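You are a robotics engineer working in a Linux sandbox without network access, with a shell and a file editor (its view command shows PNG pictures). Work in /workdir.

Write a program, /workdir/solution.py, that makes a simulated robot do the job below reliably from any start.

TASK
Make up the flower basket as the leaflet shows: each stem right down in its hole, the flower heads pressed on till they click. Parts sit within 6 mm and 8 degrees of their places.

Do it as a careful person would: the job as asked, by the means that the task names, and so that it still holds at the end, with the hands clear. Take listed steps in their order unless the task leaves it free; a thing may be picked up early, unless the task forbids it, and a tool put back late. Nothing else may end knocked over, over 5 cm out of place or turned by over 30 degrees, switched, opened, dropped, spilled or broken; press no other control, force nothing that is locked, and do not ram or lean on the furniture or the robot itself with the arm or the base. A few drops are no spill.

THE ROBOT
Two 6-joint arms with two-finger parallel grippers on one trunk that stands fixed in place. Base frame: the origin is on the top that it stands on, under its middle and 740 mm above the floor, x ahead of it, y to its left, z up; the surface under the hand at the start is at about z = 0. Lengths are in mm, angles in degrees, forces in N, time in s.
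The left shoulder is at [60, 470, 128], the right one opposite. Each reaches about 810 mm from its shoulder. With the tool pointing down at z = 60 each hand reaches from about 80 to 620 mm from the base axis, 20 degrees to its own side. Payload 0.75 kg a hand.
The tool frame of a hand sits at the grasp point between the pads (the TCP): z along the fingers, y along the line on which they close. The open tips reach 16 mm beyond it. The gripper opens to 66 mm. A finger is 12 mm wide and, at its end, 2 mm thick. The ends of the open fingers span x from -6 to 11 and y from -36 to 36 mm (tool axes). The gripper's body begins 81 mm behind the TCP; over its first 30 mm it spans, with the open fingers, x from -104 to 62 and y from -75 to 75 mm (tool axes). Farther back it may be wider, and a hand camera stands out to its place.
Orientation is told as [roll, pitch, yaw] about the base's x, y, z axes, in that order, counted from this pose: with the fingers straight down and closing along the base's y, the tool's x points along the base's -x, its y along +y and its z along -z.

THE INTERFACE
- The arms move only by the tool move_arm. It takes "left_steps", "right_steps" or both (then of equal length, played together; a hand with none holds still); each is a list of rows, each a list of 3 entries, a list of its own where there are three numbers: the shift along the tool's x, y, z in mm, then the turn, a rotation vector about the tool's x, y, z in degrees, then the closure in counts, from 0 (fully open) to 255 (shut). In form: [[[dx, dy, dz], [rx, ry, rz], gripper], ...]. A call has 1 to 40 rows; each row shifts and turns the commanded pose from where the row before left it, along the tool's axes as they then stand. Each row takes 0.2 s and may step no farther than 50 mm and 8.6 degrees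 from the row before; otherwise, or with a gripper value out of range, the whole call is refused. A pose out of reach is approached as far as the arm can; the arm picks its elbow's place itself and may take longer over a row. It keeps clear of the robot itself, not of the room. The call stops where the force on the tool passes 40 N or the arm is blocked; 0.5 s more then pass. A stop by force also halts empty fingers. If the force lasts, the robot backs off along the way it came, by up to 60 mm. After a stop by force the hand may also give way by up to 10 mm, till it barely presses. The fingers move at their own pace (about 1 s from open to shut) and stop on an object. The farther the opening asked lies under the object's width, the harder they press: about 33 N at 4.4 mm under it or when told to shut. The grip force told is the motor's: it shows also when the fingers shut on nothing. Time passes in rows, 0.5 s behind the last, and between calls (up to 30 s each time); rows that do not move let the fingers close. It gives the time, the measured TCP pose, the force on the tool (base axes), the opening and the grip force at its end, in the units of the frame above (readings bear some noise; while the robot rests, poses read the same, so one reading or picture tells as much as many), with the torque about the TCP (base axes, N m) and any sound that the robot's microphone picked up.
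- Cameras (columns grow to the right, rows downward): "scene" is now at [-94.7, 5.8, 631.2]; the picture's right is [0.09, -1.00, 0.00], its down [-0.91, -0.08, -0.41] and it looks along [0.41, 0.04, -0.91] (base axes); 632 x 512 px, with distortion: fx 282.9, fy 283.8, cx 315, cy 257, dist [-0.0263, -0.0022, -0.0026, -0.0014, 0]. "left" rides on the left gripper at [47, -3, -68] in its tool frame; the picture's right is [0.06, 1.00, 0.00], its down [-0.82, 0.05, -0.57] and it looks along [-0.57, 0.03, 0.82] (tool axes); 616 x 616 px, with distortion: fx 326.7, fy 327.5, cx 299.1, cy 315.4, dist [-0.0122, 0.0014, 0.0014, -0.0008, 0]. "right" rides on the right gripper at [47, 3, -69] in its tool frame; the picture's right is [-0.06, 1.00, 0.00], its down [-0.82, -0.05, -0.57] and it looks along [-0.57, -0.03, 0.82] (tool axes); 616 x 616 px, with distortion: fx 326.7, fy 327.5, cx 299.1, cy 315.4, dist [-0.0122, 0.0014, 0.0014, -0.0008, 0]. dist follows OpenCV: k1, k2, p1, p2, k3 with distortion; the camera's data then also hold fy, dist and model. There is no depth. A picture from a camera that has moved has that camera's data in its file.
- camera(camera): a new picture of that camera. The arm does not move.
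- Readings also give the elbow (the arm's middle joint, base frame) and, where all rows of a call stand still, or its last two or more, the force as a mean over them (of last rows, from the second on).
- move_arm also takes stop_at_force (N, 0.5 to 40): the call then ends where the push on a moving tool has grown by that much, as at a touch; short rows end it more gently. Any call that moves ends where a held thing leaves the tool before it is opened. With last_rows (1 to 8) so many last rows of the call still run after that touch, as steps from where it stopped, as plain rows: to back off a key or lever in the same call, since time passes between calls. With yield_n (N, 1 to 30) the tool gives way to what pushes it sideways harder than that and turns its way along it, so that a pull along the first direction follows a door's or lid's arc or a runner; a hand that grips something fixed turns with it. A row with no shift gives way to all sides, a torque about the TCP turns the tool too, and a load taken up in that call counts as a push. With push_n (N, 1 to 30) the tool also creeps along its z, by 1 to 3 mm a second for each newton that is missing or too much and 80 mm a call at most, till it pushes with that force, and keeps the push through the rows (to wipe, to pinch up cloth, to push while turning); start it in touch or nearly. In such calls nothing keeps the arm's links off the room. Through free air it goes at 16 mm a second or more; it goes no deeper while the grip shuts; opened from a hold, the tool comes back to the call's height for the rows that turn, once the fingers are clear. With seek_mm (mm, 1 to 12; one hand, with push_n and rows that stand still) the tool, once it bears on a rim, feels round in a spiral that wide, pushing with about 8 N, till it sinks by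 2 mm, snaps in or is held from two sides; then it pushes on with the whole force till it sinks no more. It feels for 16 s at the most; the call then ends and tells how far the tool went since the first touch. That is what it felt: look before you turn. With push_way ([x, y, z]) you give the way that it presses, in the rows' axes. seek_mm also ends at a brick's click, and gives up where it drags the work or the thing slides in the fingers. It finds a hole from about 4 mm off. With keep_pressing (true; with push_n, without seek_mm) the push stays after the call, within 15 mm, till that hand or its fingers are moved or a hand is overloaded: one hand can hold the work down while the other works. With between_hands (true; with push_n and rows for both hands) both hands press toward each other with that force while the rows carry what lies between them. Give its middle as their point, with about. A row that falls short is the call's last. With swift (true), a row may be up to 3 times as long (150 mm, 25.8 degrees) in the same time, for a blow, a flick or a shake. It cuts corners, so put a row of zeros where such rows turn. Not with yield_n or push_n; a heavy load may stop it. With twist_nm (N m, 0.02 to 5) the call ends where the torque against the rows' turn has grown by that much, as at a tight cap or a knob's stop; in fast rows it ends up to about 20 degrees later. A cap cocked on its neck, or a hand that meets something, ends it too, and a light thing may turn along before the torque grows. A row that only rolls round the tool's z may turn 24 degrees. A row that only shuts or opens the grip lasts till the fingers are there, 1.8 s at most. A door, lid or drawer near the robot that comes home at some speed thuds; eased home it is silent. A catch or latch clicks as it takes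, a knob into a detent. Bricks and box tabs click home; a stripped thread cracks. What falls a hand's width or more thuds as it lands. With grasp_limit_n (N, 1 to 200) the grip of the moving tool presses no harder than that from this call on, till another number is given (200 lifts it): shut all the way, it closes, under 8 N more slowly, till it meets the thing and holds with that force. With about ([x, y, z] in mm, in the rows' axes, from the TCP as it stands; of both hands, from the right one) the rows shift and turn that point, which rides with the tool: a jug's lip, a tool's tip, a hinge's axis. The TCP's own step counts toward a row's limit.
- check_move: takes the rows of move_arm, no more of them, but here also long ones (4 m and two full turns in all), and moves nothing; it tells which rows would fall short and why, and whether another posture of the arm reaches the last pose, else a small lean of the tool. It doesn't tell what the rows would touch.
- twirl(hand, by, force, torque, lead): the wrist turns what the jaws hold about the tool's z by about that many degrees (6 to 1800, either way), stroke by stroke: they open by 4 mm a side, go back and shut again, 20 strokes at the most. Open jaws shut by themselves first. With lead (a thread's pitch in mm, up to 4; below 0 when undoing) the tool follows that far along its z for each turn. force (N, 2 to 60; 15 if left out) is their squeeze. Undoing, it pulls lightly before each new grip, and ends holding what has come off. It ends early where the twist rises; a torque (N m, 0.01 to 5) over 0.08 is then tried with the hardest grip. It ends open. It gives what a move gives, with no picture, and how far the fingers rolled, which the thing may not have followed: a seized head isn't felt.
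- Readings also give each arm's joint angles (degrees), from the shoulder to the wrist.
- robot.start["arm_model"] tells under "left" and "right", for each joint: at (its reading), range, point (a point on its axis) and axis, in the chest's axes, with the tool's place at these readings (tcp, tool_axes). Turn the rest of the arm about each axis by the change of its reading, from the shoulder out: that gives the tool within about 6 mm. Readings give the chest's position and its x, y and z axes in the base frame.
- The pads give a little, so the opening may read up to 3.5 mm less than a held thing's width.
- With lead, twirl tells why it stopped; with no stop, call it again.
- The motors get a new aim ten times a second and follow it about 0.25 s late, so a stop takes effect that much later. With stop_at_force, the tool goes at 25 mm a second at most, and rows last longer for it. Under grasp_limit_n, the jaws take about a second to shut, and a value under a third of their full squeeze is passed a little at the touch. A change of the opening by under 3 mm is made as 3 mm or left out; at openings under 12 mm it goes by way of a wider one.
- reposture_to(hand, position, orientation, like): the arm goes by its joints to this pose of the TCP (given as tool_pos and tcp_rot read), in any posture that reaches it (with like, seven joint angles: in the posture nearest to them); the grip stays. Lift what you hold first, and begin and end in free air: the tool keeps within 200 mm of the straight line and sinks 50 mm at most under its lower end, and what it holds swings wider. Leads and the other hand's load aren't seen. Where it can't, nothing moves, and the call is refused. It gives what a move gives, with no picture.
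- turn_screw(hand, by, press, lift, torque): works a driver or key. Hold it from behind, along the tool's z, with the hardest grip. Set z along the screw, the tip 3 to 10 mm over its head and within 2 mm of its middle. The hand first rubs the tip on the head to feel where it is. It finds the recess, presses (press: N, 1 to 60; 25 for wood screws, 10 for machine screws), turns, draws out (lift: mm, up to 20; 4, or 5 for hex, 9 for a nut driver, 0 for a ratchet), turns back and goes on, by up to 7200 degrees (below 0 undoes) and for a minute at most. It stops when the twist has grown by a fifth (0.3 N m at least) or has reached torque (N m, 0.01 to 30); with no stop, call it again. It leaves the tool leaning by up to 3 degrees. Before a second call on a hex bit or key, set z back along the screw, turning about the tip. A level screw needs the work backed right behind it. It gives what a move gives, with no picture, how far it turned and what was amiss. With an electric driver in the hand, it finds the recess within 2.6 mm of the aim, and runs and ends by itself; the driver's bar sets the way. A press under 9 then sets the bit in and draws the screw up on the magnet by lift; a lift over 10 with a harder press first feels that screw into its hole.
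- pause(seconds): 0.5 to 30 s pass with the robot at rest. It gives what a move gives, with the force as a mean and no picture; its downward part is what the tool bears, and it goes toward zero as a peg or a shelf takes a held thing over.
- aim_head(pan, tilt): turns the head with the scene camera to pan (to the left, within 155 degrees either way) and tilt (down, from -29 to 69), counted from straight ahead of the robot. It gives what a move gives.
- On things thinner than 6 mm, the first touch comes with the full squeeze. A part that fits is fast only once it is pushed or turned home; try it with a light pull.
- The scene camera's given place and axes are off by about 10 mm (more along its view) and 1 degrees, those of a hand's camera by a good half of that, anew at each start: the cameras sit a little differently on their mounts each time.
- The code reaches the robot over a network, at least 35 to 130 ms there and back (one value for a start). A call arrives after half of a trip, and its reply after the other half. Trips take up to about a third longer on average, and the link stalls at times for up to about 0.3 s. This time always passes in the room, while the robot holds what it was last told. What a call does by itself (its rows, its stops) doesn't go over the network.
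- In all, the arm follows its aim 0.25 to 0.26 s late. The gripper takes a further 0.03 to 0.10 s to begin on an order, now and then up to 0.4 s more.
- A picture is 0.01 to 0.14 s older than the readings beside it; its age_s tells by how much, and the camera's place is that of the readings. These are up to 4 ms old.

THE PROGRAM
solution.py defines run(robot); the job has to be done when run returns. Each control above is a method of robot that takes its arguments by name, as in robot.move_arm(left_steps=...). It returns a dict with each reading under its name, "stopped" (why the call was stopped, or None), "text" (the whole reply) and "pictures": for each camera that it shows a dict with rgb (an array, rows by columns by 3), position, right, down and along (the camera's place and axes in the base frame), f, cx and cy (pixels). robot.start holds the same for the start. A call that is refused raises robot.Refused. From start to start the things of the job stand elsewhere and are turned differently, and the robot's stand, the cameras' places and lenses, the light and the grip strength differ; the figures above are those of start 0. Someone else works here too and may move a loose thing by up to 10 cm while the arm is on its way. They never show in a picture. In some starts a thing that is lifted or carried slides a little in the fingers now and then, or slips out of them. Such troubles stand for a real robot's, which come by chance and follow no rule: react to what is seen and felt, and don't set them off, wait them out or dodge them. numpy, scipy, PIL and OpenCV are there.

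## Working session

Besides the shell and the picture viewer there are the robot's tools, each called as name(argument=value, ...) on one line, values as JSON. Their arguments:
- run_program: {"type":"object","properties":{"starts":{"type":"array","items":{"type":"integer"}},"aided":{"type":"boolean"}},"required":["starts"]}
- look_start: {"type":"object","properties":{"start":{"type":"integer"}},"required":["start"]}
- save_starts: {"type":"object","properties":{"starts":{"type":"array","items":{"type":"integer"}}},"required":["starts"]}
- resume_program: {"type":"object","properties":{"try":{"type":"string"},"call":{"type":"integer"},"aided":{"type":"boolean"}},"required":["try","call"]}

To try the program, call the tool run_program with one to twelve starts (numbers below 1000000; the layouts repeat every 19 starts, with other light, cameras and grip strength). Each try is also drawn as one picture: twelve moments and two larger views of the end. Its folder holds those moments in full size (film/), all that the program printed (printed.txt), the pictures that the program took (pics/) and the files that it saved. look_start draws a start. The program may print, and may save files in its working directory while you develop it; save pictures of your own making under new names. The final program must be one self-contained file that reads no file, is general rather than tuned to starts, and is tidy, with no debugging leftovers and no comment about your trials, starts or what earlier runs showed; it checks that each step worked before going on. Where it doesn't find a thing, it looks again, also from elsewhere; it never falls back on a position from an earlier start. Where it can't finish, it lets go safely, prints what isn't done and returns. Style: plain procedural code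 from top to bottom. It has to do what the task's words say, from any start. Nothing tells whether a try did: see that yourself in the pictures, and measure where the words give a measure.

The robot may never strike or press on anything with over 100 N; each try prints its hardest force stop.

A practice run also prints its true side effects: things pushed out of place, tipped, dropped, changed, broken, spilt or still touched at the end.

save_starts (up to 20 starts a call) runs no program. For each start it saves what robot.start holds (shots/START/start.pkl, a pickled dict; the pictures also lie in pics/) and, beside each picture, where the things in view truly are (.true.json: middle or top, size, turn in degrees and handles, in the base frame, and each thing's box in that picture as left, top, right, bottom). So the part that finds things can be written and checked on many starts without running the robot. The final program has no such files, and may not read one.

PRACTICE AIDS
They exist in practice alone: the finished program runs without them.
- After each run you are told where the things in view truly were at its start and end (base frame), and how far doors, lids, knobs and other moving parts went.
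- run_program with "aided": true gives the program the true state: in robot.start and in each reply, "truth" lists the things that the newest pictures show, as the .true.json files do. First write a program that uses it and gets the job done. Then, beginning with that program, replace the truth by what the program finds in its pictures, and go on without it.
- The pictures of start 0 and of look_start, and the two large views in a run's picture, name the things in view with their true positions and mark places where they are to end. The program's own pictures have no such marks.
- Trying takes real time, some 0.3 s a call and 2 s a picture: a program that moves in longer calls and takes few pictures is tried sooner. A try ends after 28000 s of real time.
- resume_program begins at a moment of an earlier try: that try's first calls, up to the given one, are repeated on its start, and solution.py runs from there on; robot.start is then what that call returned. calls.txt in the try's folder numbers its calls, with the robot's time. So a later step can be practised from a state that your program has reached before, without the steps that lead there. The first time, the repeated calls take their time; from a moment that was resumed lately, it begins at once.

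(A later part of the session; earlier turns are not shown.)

```bash
cd /workdir && wc -l src/* && ls dev runs | head -120
```

```text
   150 src/10_geometry.py
   183 src/20_arm.py
    89 src/30_camera.py
   119 src/40_calibrate.py
   113 src/50_things.py
   431 src/55_vision.py
   211 src/60_plan.py
   230 src/70_survey.py
   179 src/75_grips.py
   421 src/80_job.py
  2126 total
dev:
base0.py
build.sh
cal0.py
cal1.py
cal2.py
cal3.py
cal4.py
cal5.py
dead.py
devlib.py
devlib_old.py
drift.py
e10.py
e11.py
e12.py
e13.py
e14.py
e15.py
e16.py
e17.py
e18.py
e19.py
e2.py
e20.py
e21.py
e3.py
e4.py
e5.py
e6.py
e7.py
e8.py
e9.py
ed.py
f1.py
f2.py
f3.py
f4.py
f5.py
fr1.py
g1.py
g2.py
g3.py
g4.py
g5.py
holes0.py
kin0.py
lib.py
lib2.py
lib3.py
mc1.py
mont.py
mv.py
p1.py
solution_022.py
src_022
src_024
src_026
srch.py
stiff.py
sum.py
times.py

runs:
002_start11
003_start2
004_start10
005_start2
006_start2
006_start8
007_start13
007_start15
007_start2
007_start3
007_start6
007_start9
008_start8
009_start8
010_start8
011_start8
012_start8
013_start8
014_start21
015_start21
016_start21
017_start27
018_start0
018_start1
018_start10
018_start11
018_start3
018_start4
018_start5
018_start6
018_start7
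018_start9
019_start14
019_start15
019_start16
019_start17
019_start18
020_start3
020_start8
021_start8
022_start8
023_start0
023_start17
023_start3
024_start0
024_start1
024_start13
024_start14
024_start15
024_start16
024_start18
024_start4
024_start5
024_start6
024_start7
024_start9
```

```bash
cd /workdir && cat src/10_geometry* src/20_arm*
```

```text
"""Makes up the flower basket: sprigs, short stems, long stems, cosmos heads, pompom heads, lily.

Lengths are in mm and angles in degrees. A pose is a 4 x 4 matrix in the base frame.
A part's pose has its origin at the part's foot and its z along the part's axis.
"""
from functools import lru_cache, partial

import cv2
import numpy as np
from scipy import ndimage
from scipy.optimize import least_squares
from scipy.spatial import ConvexHull
from scipy.spatial.transform import Rotation

# ---------------------------------------------------------------- geometry

UP = np.array([0.0, 0.0, 1.0])
SIDE = {"left": -1, "right": 1}
OTHER = {"left": "right", "right": "left"}
SHOULDER = {"left": np.array([60.0, 470.0, 128.1]), "right": np.array([60.0, -470.0, 128.1])}
UPPER_ARM = np.array([59.55, 0.0, 300.0])
FOREARM = 300.0
HAND = 199.7
JOINT_LOW = np.array([-168, -98, 22, -168, -98, -170])
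JOINT_HIGH = np.array([168, 66, 168, 168, 121, 170])


def norm(v):
    return np.linalg.norm(v, axis=-1)


def unit(v):
    return v / (norm(v)[..., None] + 1e-12)


def shift(v):
    v = np.asarray(v, float)
    pose = np.tile(np.eye(4), v.shape[:-1] + (1, 1))
    pose[..., :3, 3] = v
    return pose


def turn(axis, angle):
    """Turn about the x, y or z axis (0, 1, 2)."""
    angle = np.radians(angle)
    i, j = (axis + 1) % 3, (axis + 2) % 3
    pose = np.tile(np.eye(4), np.shape(angle) + (1, 1))
    pose[..., i, i] = pose[..., j, j] = np.cos(angle)
    pose[..., j, i] = np.sin(angle)
    pose[..., i, j] = -np.sin(angle)
    return pose


def twist(step):
    """Pose made of a shift and a rotation vector."""
    pose = shift(step[:3])
    pose[:3, :3] = Rotation.from_rotvec(step[3:], degrees=True).as_matrix()
    return pose


def untwist(pose):
    return np.r_[pose[:3, 3], Rotation.from_matrix(pose[:3, :3]).as_rotvec(degrees=True)]


def inverse(pose):
    return np.linalg.inv(pose)


def place(pose, points):
    """Points of a pose's own frame in the frame that the pose is given in."""
    points = np.asarray(points, float)
    if points.ndim == 1:
        return pose[..., :3, :3] @ points + pose[..., :3, 3]
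    return points @ np.swapaxes(pose[..., :3, :3], -1, -2) + pose[..., None, :3, 3]


def origin(pose):
    return pose[..., :3, 3]


def axis_of(pose):
    return pose[..., :3, 2]


def along(point, direction):
    """Pose at a point with its z along a direction."""
    direction = unit(np.asarray(direction, float))
    heading = np.degrees(np.arctan2(direction[..., 1], direction[..., 0]))
    return shift(point) @ turn(2, heading) @ turn(1, angle_between(direction, UP))


def angle_between(a, b):
    return np.degrees(np.arccos(np.clip((unit(a) * unit(b)).sum(-1), -1, 1)))


def bearing(v):
    return np.degrees(np.arctan2(v[..., 1], v[..., 0]))


def wrap(angle, period=360):
    return (angle + period / 2) % period - period / 2


def pointing(heading, lean):
    """Tool axes with the fingers leaning from straight down toward a heading."""
    return turn(2, heading) @ turn(1, 180 - np.asarray(lean, float))


def grid(*ranges):
    return [values.ravel() for values in np.meshgrid(*ranges, indexing="ij")]


def arm_frames(hand, joints):
    """Poses of the upper arm, the forearm, the wrist and the tool."""
    q, side = np.moveaxis(np.asarray(joints, float), -1, 0), SIDE[hand]
    upper = shift(SHOULDER[hand]) @ turn(2, side * q[0]) @ turn(1, q[1])
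    fore = upper @ shift(UPPER_ARM) @ turn(1, q[2]) @ turn(2, side * q[3])
    wrist = fore @ shift(FOREARM * UP) @ turn(1, q[4])
    return upper, fore, wrist, wrist @ turn(2, side * q[5]) @ shift(HAND * UP)


def tool_at(hand, joints):
    return arm_frames(hand, joints)[3]


def joints_for(hand, tool, like=None):
    """Joint angles for tool poses, with the wrist nearest to `like`; NaN where out of reach."""
    side, upper = SIDE[hand], norm(UPPER_ARM)
    wrist = origin(tool) - HAND * axis_of(tool) - SHOULDER[hand]
    span, crank = norm(wrist), angle_between(UPPER_ARM, UP)
    with np.errstate(invalid="ignore"):
        elbow = np.degrees(np.arccos((span**2 - upper**2 - FOREARM**2) / (2 * upper * FOREARM)))
        lift = np.degrees(np.arccos((span**2 + upper**2 - FOREARM**2) / (2 * upper * span)))
    waist, pitch = bearing(wrist), angle_between(wrist, UP) - lift
    rest = np.swapaxes(turn(2, waist) @ turn(1, pitch + elbow), -1, -2) @ tool
    joints = np.stack([side * waist, pitch - crank, elbow + crank, side * bearing(axis_of(rest)),
                       angle_between(axis_of(rest), UP), side * bearing(rest[..., 2, :2] * [-1, 1])], -1)
    flipped = wrap(joints * [1, 1, 1, 1, -1, 1] + [0, 0, 0, 180, 0, 180])
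    roll = 0 if like is None else np.asarray(like)[..., 3]
    joints = np.where((abs(flipped[..., 3] - roll) < abs(joints[..., 3] - roll))[..., None], flipped, joints)
    allowed = ((joints >= JOINT_LOW) & (joints <= JOINT_HIGH)).all(-1)
    return np.where(allowed[..., None], joints, np.nan)


def joint_step(hand, joints, tool):
    """Least change of the joints that brings the tool to a nearby pose."""
    poses = tool_at(hand, joints + np.vstack([np.zeros(6), 0.01 * np.eye(6)]))
    back = inverse(poses[0])
    slopes = np.array([untwist(back @ pose) / 0.01 for pose in poses[1:]]).T
    return np.linalg.solve(slopes.T @ slopes + 0.02 * np.eye(6), slopes.T @ untwist(back @ tool))


# ---------------------------------------------------------------- driving the arms

FULL_OPENING = 66.0
FRICTION_PLAY = np.array([0.13, 0.62, 0.40, 0.12, 0.12, 0.05])
COMPLIANCE = np.array([0.2, 0.225, 0.2, 0.2, 0.15, 0.2])
STILL = [0.0, 0.0, 0.0]

ARM = {}
WORLD = {}


class Trouble(Exception):
    """A step did not go as planned."""


def read_pose(reply, hand):
    roll, pitch, yaw = reply[hand + "_tcp_rot"]
    return shift(reply[hand + "_tool_pos"]) @ turn(2, yaw) @ turn(1, pitch) @ turn(0, roll) @ turn(1, 180)


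def joint_error(hand, joints):
    """How far the joints truly stand from their readings."""
    calibration = ARM[hand]["calibration"]
    return calibration[:6] + calibration[12] * reach_of(hand, joints)[..., None] * np.eye(6)[1]


def reach_of(hand, joints):
    """How far the hand is from the shoulder, as a share of the usual distance less one."""
    middle = place(tool_at(hand, joints), [0, 0, -150])
    return norm((middle - SHOULDER[hand])[..., :2]) / 500 - 1


def sag(hand, joints):
    """How far the joints sink below their command."""
    return (np.array([0, 1.1, 0.42, 0, 0.1, 0]) + 1.1 * reach_of(hand, joints)[..., None] * np.eye(6)[1])


def listen(reply):
    WORLD["snaps"] += "snap" in str(reply.get("heard"))


def take_readings(reply):
    for hand, arm in ARM.items():
        coarse = np.delete(np.array(reply[hand + "_joint angles"], float), 2)
        arm["read"] = coarse + joint_step(hand, coarse, read_pose(reply, hand))
        arm["width"] = reply[hand + "_width"]
        arm["force"] = np.array(reply[hand + "_force"], float)
    listen(reply)
    return reply


def joints_now(hand):
    return ARM[hand]["read"] + joint_error(hand, ARM[hand]["read"])


def tool_now(hand):
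    return tool_at(hand, joints_now(hand))


def resync(hand):
    """After a stop the arm is commanded to stay where it is."""
    arm = ARM[hand]
    arm["command"] = tool_at(hand, arm["read"] - sag(hand, arm["read"]))
    arm["aim"], arm["play"] = joints_now(hand), np.zeros(6)


def command_for(hand, joints, force=STILL):
    """Tool pose to command for the joints to end at given angles, ahead of their sag and friction."""
    arm = ARM[hand]
    arm["play"] = np.clip(arm["play"] + (joints - arm["aim"]) / 0.03, -1, 1)
    arm["aim"] = joints
    lead = FRICTION_PLAY * arm["play"] - sag(hand, joints) + strain(hand, joints, force)
    return tool_at(hand, joints - joint_error(hand, joints) + lead)


def swing(robot, hand, joints):
    """Moves the arm by its joints. Returns why it stopped, or None."""
    arm, start = ARM[hand], ARM[hand]["aim"]
    command = command_for(hand, joints)
    position = origin(command).round(1)
    yaw, pitch, roll = Rotation.from_matrix((command @ turn(1, 180))[:3, :3]).as_euler("ZYX", degrees=True).round(1)
    try:
        reply = robot.reposture_to(hand=hand, position=position.tolist(), orientation=[roll, pitch, yaw],
                                   like=np.insert(joints, 2, 0).tolist())
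    except robot.Refused:
        return follow(robot, hand, np.linspace(start, joints, int(abs(joints - start).max() / 3) + 2))
    arm["command"] = shift(position) @ turn(2, yaw) @ turn(1, pitch) @ turn(0, roll) @ turn(1, 180)
    if take_readings(reply)["stopped"]:
        resync(hand)
    return reply["stopped"]


def levers(hand, joints, point=STILL):
    """How far a point of the tool goes for one degree of each joint."""
    points = place(tool_at(hand, joints + np.vstack([np.zeros(6), 0.01 * np.eye(6)])), point)
    return (points[1:] - points[0]) / 0.01


def strain(hand, joints, force):
    """How far the joints must be commanded beyond their place for the tool to exert a force."""
    return COMPLIANCE * (np.degrees(levers(hand, joints)) @ force) / 1000


def follow(robot, hand, path, rest=1, forces=None, **options):
    """Leads the joints along a path. Returns why the arm stopped, or None."""
    arm, rows = ARM[hand], []
    for joints, force in zip(path, np.zeros((len(path), 3)) if forces is None else forces):
        command = command_for(hand, joints, force)
        step = untwist(inverse(arm["command"]) @ command)
        for left in range(int(max(norm(step[:3]) / 48, norm(step[3:]) / 8.3)) + 1, 0, -1):
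            step = (untwist(inverse(arm["command"]) @ command) / left).round(1)
            rows.append([step[:3].tolist(), step[3:].tolist(), arm["closure"]])
            arm["command"] = arm["command"] @ twist(step)
    rows += [[STILL, STILL, arm["closure"]]] * rest
    for first in range(0, len(rows), 40):
        reply = take_readings(robot.move_arm(**{hand + "_steps": rows[first:first + 40]}, **options))
        if reply["stopped"]:
            resync(hand)
            return reply["stopped"]
    return None


def line_path(hand, start, goal, step, like):
    """Joints along a straight line of the tool; NaN where it leaves the arm's reach."""
    way = untwist(inverse(start) @ goal)
    count = int(max(norm(way[:3]), 4 * norm(way[3:])) / step) + 1
    path = []
    for share in np.arange(1, count + 1) / count:
        like = joints_for(hand, start @ twist(way * share), like)
        path.append(like)


def move_straight(robot, hand, goal, step):
    aim = ARM[hand]["aim"]
    path = line_path(hand, tool_at(hand, aim), goal, step, aim)
    if np.isnan(path).any():
        raise Trouble("a straight move is out of reach")
    stopped = follow(robot, hand, path)
    if stopped:
        raise Trouble("the arm stopped: " + stopped)


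def nudge(robot, hand, point, target, step=2.5):
    """Takes a point of the tool to a target close by. Small sideways misses are made good by the wrist,
    which has the least friction. Returns what is left of the miss."""
    aim = ARM[hand]["aim"]
    miss = target - place(tool_now(hand), point)
    fine = miss * [1, 1, 0] * (norm(miss[:2]) < 3)
    slopes = levers(hand, aim, point)[:, :2]
    shares = slopes * np.array([0.05, 0, 0.01, 1, 1, 0.5])[:, None]
    correction = np.interp(norm(fine), [0.5, 2], [0.45, 0.85]) * shares @ np.linalg.solve(slopes.T @ shares, fine[:2])
    rise = miss[2] - correction @ levers(hand, aim, point)[:, 2]
    way = np.r_[(miss - fine)[:2], rise * (abs(rise) > 1.2)]
    path = line_path(hand, tool_at(hand, aim), shift(way) @ tool_at(hand, aim), step, aim) + correction
    if np.isnan(path).any() or follow(robot, hand, path):
        raise Trouble("the hand could not be set in place")
    return target - place(tool_now(hand), point)


def set_opening(robot, hand, opening, squeeze=200):
    arm = ARM[hand]
    arm["closure"] = int(np.clip(round(255 * (1 - opening / FULL_OPENING)), 0, 255))
    take_readings(robot.move_arm(**{hand + "_steps": [[STILL, STILL, arm["closure"]]]}, grasp_limit_n=squeeze))
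    return arm["width"]


def wake(robot):
    """Sets up the books that are kept on both arms."""
    start = robot.start
    WORLD.clear()
    WORLD.update({"snaps": 0, "laid down": 0, "in doubt": False, "parts": [], "rng": np.random.default_rng(0)})
    for hand in SIDE:
        axes = np.array(start["arm_model"][hand]["tool_axes"]).T
        tool = shift(start[hand + "_tool_pos"])
        tool[:3, :3] = Rotation.from_matrix(axes).as_matrix()
        ARM[hand] = {"calibration": np.zeros(13), "closure": 0, "holds": None,
                     "mount": inverse(tool) @ given_camera(start["pictures"][hand])}
    take_readings(start)
    for hand in SIDE:
        resync(hand)
```

```bash
cd /workdir && cat src/30_camera* src/40_calibrate* src/50_things*
```

```text
# ---------------------------------------------------------------- cameras

def given_camera(picture):
    pose = shift(picture["position"])
    axes = np.array([picture["right"], picture["down"], picture["along"]]).T
    pose[:3, :3] = Rotation.from_matrix(axes).as_matrix()
    return pose


def camera_mount(hand):
    """True pose of a hand's camera in the tool frame."""
    calibration, mount = ARM[hand]["calibration"], ARM[hand]["mount"]
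    return shift(origin(mount)) @ twist(calibration[6:12]) @ shift(-origin(mount)) @ mount


def locate_view(view):
    """Works out where the camera truly was."""
    hand = view["camera"]
    if hand == "scene":
        view["pose"] = view["given"] @ WORLD.get("head_error", np.eye(4))
    else:
        view["tool"] = tool_at(hand, view["read"] + joint_error(hand, view["read"]))
        view["pose"] = view["tool"] @ camera_mount(hand)
    return view


def make_view(camera, picture):
    view = {"camera": camera, "rgb": np.asarray(picture["rgb"], np.uint8), "given": given_camera(picture),
            "focal": np.array([picture["f"], picture.get("fy", picture["f"])]),
            "centre": np.array([picture["cx"], picture["cy"]]),
            "dist": np.array(picture.get("dist", np.zeros(5)), float)}
    if camera != "scene":
        arm = ARM[camera]
        view["read"] = arm["read"] + joint_step(camera, arm["read"], view["given"] @ inverse(arm["mount"]))
    return locate_view(view)


def look(robot, camera):
    reply = robot.camera(camera=camera)
    listen(reply)
    view = make_view(camera, reply["pictures"][camera])
    view["arms"] = [arm_balls(hand, joints_now(hand), ARM[hand]["width"]) for hand in SIDE]
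    return view


def project(view, points):
    """Pixels of points; far outside the picture for those that the camera cannot see."""
    local = (np.asarray(points, float) - origin(view["pose"])) @ view["pose"][:3, :3]
    depth = np.maximum(local[..., 2], 1e-3)
    x, y = np.clip(local[..., 0] / depth, -2, 2), np.clip(local[..., 1] / depth, -2, 2)
    k1, k2, p1, p2, k3 = view["dist"]
    r2 = x * x + y * y
    gain = 1 + np.minimum(r2, 3) * (k1 + np.minimum(r2, 3) * (k2 + np.minimum(r2, 3) * k3))
    bent = np.stack([x * gain + 2 * p1 * x * y + p2 * (r2 + 2 * x * x),
                     y * gain + 2 * p2 * x * y + p1 * (r2 + 2 * y * y)], -1)
    return np.where(local[..., 2:] > 5, bent * view["focal"] + view["centre"], -999)


def camera_rays(view, pixels):
    """Rays through pixels, in the camera's own frame, at unit depth."""
    matrix = np.array([[view["focal"][0], 0, view["centre"][0]], [0, view["focal"][1], view["centre"][1]], [0, 0, 1]])
    pixels = np.asarray(pixels, float).reshape(-1, 1, 2)
    if not len(pixels):
        return np.zeros((0, 3))
    flat = cv2.undistortPoints(pixels, matrix, view["dist"]).reshape(-1, 2)
    return np.c_[flat, np.ones(len(flat))]


def at_height(view, pixels, height):
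    """Points at a height that the pixels show; NaN for rays that do not go down to it."""
    rays, eye = camera_rays(view, pixels) @ view["pose"][:3, :3].T, origin(view["pose"])
    with np.errstate(divide="ignore"):
        lengths = (height - eye[2]) / rays[:, 2]
    return eye + rays * np.where((lengths > 0) & (lengths < 3000), lengths, np.nan)[:, None]


def in_picture(view, pixels, border=1):
    size = np.array(view["rgb"].shape[1::-1])
    return ((pixels >= border) & (pixels <= size - 1 - border)).all(-1)


def sample(image, pixels):
    """Values of an image between its pixels."""
    flat = np.asarray(pixels, np.float32).reshape(-1, 2)
    padded = np.resize(flat, (len(flat) // 1000 + 1, 1000, 2))
    values = cv2.remap(image, padded, None, cv2.INTER_LINEAR, borderMode=cv2.BORDER_REPLICATE)
    return values.reshape((-1,) + image.shape[2:])[:len(flat)].reshape(pixels.shape[:-1] + image.shape[2:])


# ---------------------------------------------------------------- the basket's holes and self-calibration

HOLE_LEVEL = 53.5
HOLE_RINGS = {"lily": (0, [0]), "long stem": (34.95, [0, 120, 240]),
              "short stem": (55.9, [60, 180, 300]), "leaf sprig": (61.8, [0, 120, 240])}
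HOLE_KINDS = [kind for kind, (_, angles) in HOLE_RINGS.items() for _ in angles]
HOLES = np.array([place(turn(2, angle), [radius, 0, HOLE_LEVEL])
                  for radius, angles in HOLE_RINGS.values() for angle in angles])
# Outline of the open fingers as a hand's camera sees it: back, end and inner edge, in the tool frame.
FINGER_EDGES = np.array([[[16.8, -50.7, -25], [8.5, -33.33, 16]], [[8.0, -33, 16], [-1.85, -33, 16]],
                         [[-1.88, -32.96, 16], [-18.2, -37.0, -35]], [[16.7, 51.1, -25], [8.04, 35.02, 16]],
                         [[8.0, 32.93, 16], [-1.85, 32.93, 16]], [[-1.79, 32.9, 16], [-17.3, 36.4, -35]]])
CALIBRATION_SPREAD = np.r_[1.2, 1.2, 1.2, 3, 3, 4, 6, 6, 6, 0.6, 0.6, 0.6, 0.4]


def hole_pixels(view):
    """Middles of the small dark spots that have foam all round them."""
    green = cv2.GaussianBlur(view["rgb"][..., 1].astype(np.float32), (0, 0), 0.6)
    small = view["camera"] == "scene"
    ground = cv2.medianBlur(view["rgb"], 11 if small else 39).astype(np.float32) + 1
    foam = (ground[..., 1] > 1.08 * ground[..., 0]) & (ground[..., 1] > 1.17 * ground[..., 2])
    shade = green / ground[..., 1]
    labels, _ = ndimage.label((shade < (0.75 if small else 0.62)) & foam)
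    found, areas = [], np.bincount(labels.ravel())
    for label, box in enumerate(ndimage.find_objects(labels), 1):
        gap = 2 if small else int(np.clip(0.5 * np.sqrt(areas[label]), 4, 10))
        if min(box[0].start, box[1].start) <= gap or box[0].stop + gap >= len(green) \
                or box[1].stop + gap >= green.shape[1]:
            continue
        box = tuple(slice(side.start - gap - 1, side.stop + gap + 1) for side in box)
        spot = labels[box] == label
        distance = ndimage.distance_transform_edt(~spot)
        around = shade[box][(distance > gap - 0.5) & (distance <= gap + 1)]
        if (1 if small else 6) <= areas[label] <= 700 and np.percentile(around, 8) > 0.8:
            weight = np.clip((0.85 if small else 0.75) - shade[box], 0, 0.3) * (distance <= 2)
            found.append(np.array(ndimage.center_of_mass(weight))[::-1] + [box[1].start, box[0].start])
    return np.array(found).reshape(-1, 2)


def match_holes(view, pixels, near, tolerance, scales=(1.0,)):
    """Lays the pattern of holes over dark spots. Returns the basket's pose and the (spot, hole) pairs."""
    spots = at_height(view, pixels, HOLE_LEVEL) @ [1, 1j, 0]
    kept = np.nonzero(abs(spots - near @ [1, 1j, 0]) < 190)[0][:30]
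    if len(kept) < 3:
        return None, []
    spots, holes = spots[kept], HOLES @ [1, 1j, 0]
    i, j, a, b = grid(range(len(spots)), range(len(spots)), range(len(holes)), range(len(holes)))
    wanted = (i < j) & (a != b)
    i, j, a, b = i[wanted], j[wanted], a[wanted], b[wanted]
    spin = (spots[j] - spots[i]) / (holes[b] - holes[a])
    wanted = (abs(spin) > min(scales) - 0.04) & (abs(spin) < max(scales) + 0.04)
    if not wanted.any():
        return None, []
    spin, middle = spin[wanted], (spots[i] - spin * holes[a])[wanted]
    gaps = abs(spots[None, :, None] - (middle[:, None] + spin[:, None] * holes)[:, None])
    best = np.argmin(np.minimum(gaps.min(1), tolerance).sum(1))
    pairs = [(kept[gaps[best, :, hole].argmin()], hole) for hole in range(len(holes))
             if gaps[best, :, hole].min() < tolerance]
    return shift([middle[best].real, middle[best].imag, 0]) @ turn(2, np.angle(spin[best], deg=True)), pairs


def finger_outline(views):
    """Rays to points on each of FINGER_EDGES, from pictures that have only the fingers in common."""
    images = [view["rgb"].mean(2) for view in views]
    image, brightest = np.percentile(images, 70, axis=0).astype(np.float32), np.max(images, axis=0)
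    half, third = len(image) // 2, len(image) // 3
    dark, light = np.percentile(brightest[half:], [12, 80])
    mask = ndimage.binary_opening(brightest < dark + 0.35 * (light - dark), iterations=2)
    mask[:third] = mask[-third // 4:] = False
    labels, _ = ndimage.label(mask)
    fingers = [np.argwhere(labels == label)[:, ::-1].astype(float)
               for label in np.argsort(-np.bincount(labels.ravel())[1:])[:2] + 1]
    edges = []
    for pixels, side in zip(sorted(fingers, key=lambda p: p[:, 0].mean()), (1, -1)):
        near = pixels[np.argmax(pixels @ [0.8 * side, -1])]
        far = pixels[np.argmax(pixels @ [side, 0.1])]
        root = pixels[np.argmax(side * pixels[:, 0] - 9 * abs(pixels[:, 1] - far[1] - 200))]
        back = pixels[np.argmin(pixels[:, 1] + 9 * abs(pixels[:, 0] - near[0] + 130 * side))]
        for start, end, shares in ((back, near, np.linspace(0, 0.9, 12)), (near, far, np.linspace(0.2, 0.8, 5)),
                                   (far, root, np.linspace(0.05, 1, 12))):
            outward = side * unit(end - start)[::-1] * [1, -1]
            points, offsets = start + np.outer(shares, end - start), np.linspace(-5, 5, 41)
            rise = np.diff(sample(image, points[:, None] + np.outer(offsets, outward))).clip(0) ** 2 + 1e-9
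            found = rise @ (offsets[1:] - 0.125) / rise.sum(1)
            edges.append(camera_rays(views[0], points + np.outer(found, outward)))
    return edges


def basket_pose(values):
    return shift([values[0], values[1], 0]) @ turn(2, values[2])


def basket_values(pose):
    return np.r_[origin(pose)[:2], bearing(pose[:3, 0])]


def hole_misses(view, basket):
    """Pixels by which the holes that a view shows miss those of the basket."""
    return (project(view, place(basket, HOLES[view["holes"]])) - view["spots"]).ravel()


def fit_calibration(basket, views, outlines):
    """Fits joint offsets, camera mounts and the basket's pose. Returns the pose and the usual miss in pixels."""
    def misses(values):
        found = []
        for hand, calibration in zip(SIDE, values[:26].reshape(2, 13)):
            ARM[hand]["calibration"] = calibration
            found.append(0.3 * calibration / CALIBRATION_SPREAD)
            for edge, rays in zip(FINGER_EDGES, outlines[hand]):
                plane = np.cross(*place(inverse(camera_mount(hand)), edge))
                found.append(200 * rays @ plane / norm(plane[:2]))
        return np.concatenate(found + [hole_misses(locate_view(view), basket_pose(values[26:])) for view in views])

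    values = np.r_[np.zeros(26), basket_values(basket)]
    for loss, scale in (("soft_l1", 5.0), ("cauchy", 0.6)):
        values = least_squares(misses, values, loss=loss, f_scale=scale, max_nfev=25).x
    return basket_pose(values[26:]), np.median(abs(misses(values)))


# ---------------------------------------------------------------- shapes of the things

def round_piece(colour, *profile, bore=0, solid=True):
    """Piece that is round about z, given by the (height, radius) pairs of a convex profile."""
    heights, radii = np.array(profile, float).T
    ring = np.exp(2j * np.pi * np.arange(24) / 24)
    corners = np.array([[r * c.real, r * c.imag, h] for h, r in profile for c in ring])
    rim = np.c_[np.r_[bore, radii, bore, bore], np.r_[heights[0], heights, heights[-1], heights[0]]]
    rim = rim if bore else rim[:-1]
    normals = unit(np.diff(rim, axis=0)[:, ::-1] * [1, -1])
    return {"colour": colour, "corners": corners, "profile": (heights, radii), "solid": solid,
            "normals": normals, "levels": (normals * rim[1:]).sum(1)}


def flat_piece(colour, corners, solid=True):
    """Convex piece with flat faces."""
    corners = np.array(corners, float)
    faces = np.unique(ConvexHull(corners).equations.round(4), axis=0)
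    return {"colour": colour, "corners": corners, "solid": solid, "normals": faces[:, :3], "levels": -faces[:, 3]}


def block(colour, length, depth, height, x=0, y=0, solid=True):
    corners = grid([x - length / 2, x + length / 2], [y - depth / 2, y + depth / 2], [0, height])
    return flat_piece(colour, np.transpose(corners), solid)


def stem_pieces(colour, collar):
    return [round_piece(colour, (0, 1.2), (3.5, 2.8), (collar - 21, 2.8)),
            round_piece(colour, (collar - 21, 2.8), (collar - 14, 5.8), (collar, 5.8)),
            round_piece(colour, (collar, 1.8), (collar + 7, 1.8))]


LEAFLET_FACE = turn(1, 31)
SHAPES = {
    "leaf sprig": [round_piece("pine", (0, 0.9), (3.5, 2.4), (40, 2.4)),
                   round_piece("leaf", (40, 3), (52, 10.5), (66, 13), (79, 12), (88, 4))],
    "short stem": stem_pieces("lime", 72),
    "long stem": stem_pieces("pine", 102),
    "cosmos head": [round_piece("lime", (0, 7.6), (9, 7.6)), round_piece("orange", (9, 4.5), (21, 22), (25, 22))],
    "pompom head": [round_piece("lime", (0, 7.6), (9, 7.6)),
                    round_piece("yellow", *[(24 - 16 * np.cos(a), 16 * np.sin(a)) for a in np.linspace(0.2, 2.94, 9)])],
    "lily": [round_piece("lime", (0, 1.2), (3.5, 2.8), (136, 2.8)), round_piece("pale", (136, 3), (170, 20))],
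    "basket": [round_piece("foam", (58, 71), (58.1, 71), solid=False), round_piece(None, (0, 76), (55, 80)),
               round_piece(None, (50, 80), (62, 80), bore=73)],
    "rack": [block("wood", 209, 168, 34)],
    "tray": [block("blue", 226, 168, 14, solid=False), block(None, 226, 168, 4), block(None, 5, 168, 14, x=-110),
             block(None, 5, 168, 14, x=110), block(None, 226, 5, 14, y=-81), block(None, 226, 5, 14, y=81)],
    "leaflet": [flat_piece(None, [[x, y, z] for y in (-half, half) for x, z in section])
                for half, section in ((217, ((0, 0), (156, 259), (166, 259), (10, 0))),
                                      (150, ((0, 0), (156, 259), (160, 0))))],
}
FURNITURE = ("basket", "rack", "tray", "leaflet")
LENGTH = {kind: max(piece["corners"][:, 2].max() for piece in pieces) for kind, pieces in SHAPES.items()}
BOUND = {kind: max(norm(piece["corners"] - LENGTH[kind] / 2 * UP).max() for piece in pieces)
         for kind, pieces in SHAPES.items()}


def radius_at(kind, heights):
    return np.max([np.interp(heights, *piece["profile"], left=0, right=0) for piece in SHAPES[kind]], axis=0)


def middle(thing):
    return place(thing["pose"], LENGTH[thing["kind"]] / 2 * UP)


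def distance_to(things, points, limit=60.0):
    """Distance from points to the nearest of the things, up to a limit; below zero inside."""
    flat = points.reshape(-1, 3)
    found = np.full(len(flat), limit)
    squares = (flat * flat).sum(1)
    for thing in things:
        centre = middle(thing)
        near = np.nonzero(squares - flat @ (2 * centre) < (BOUND[thing["kind"]] + limit) ** 2 - centre @ centre)[0]
        if not len(near):
            continue
        local = (flat[near] - origin(thing["pose"])) @ thing["pose"][:3, :3]
        polar = np.c_[np.hypot(local[:, 0], local[:, 1]), local[:, 2]]
        for piece in SHAPES[thing["kind"]]:
            if piece["solid"]:
                beyond = piece["normals"] @ (polar if "profile" in piece else local).T - piece["levels"][:, None]
                found[near] = np.minimum(found[near], beyond.max(0))
    return found.reshape(points.shape[:-1])


def furniture():
    return [WORLD[kind] for kind in FURNITURE if kind in WORLD]


def standing_things(*but):
    """All known things that no hand holds."""
    left_out = list(but) + [arm["holds"] for arm in ARM.values()]
    return [thing for thing in furniture() + WORLD["parts"] if all(thing is not other for other in left_out)]


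def parts_of(kind):
    return [part for part in WORLD["parts"] if part["kind"] == kind]


def set_parts():
    return [part for part in WORLD["parts"] if "hole" in part]


def basket_top():
    return max([part["pose"][2, 3] + LENGTH[part["kind"]] for part in set_parts()], default=0)


def buried(part):
    """Length of the part's foot that sits in a hole."""
    heights = np.arange(0, 40.0)
    inside = distance_to(furniture(), place(part["pose"], np.outer(heights, UP))) < 0
    return heights[inside].max() + 1 if inside.sum() > 8 and axis_of(part["pose"])[2] > 0.9 else 0
```

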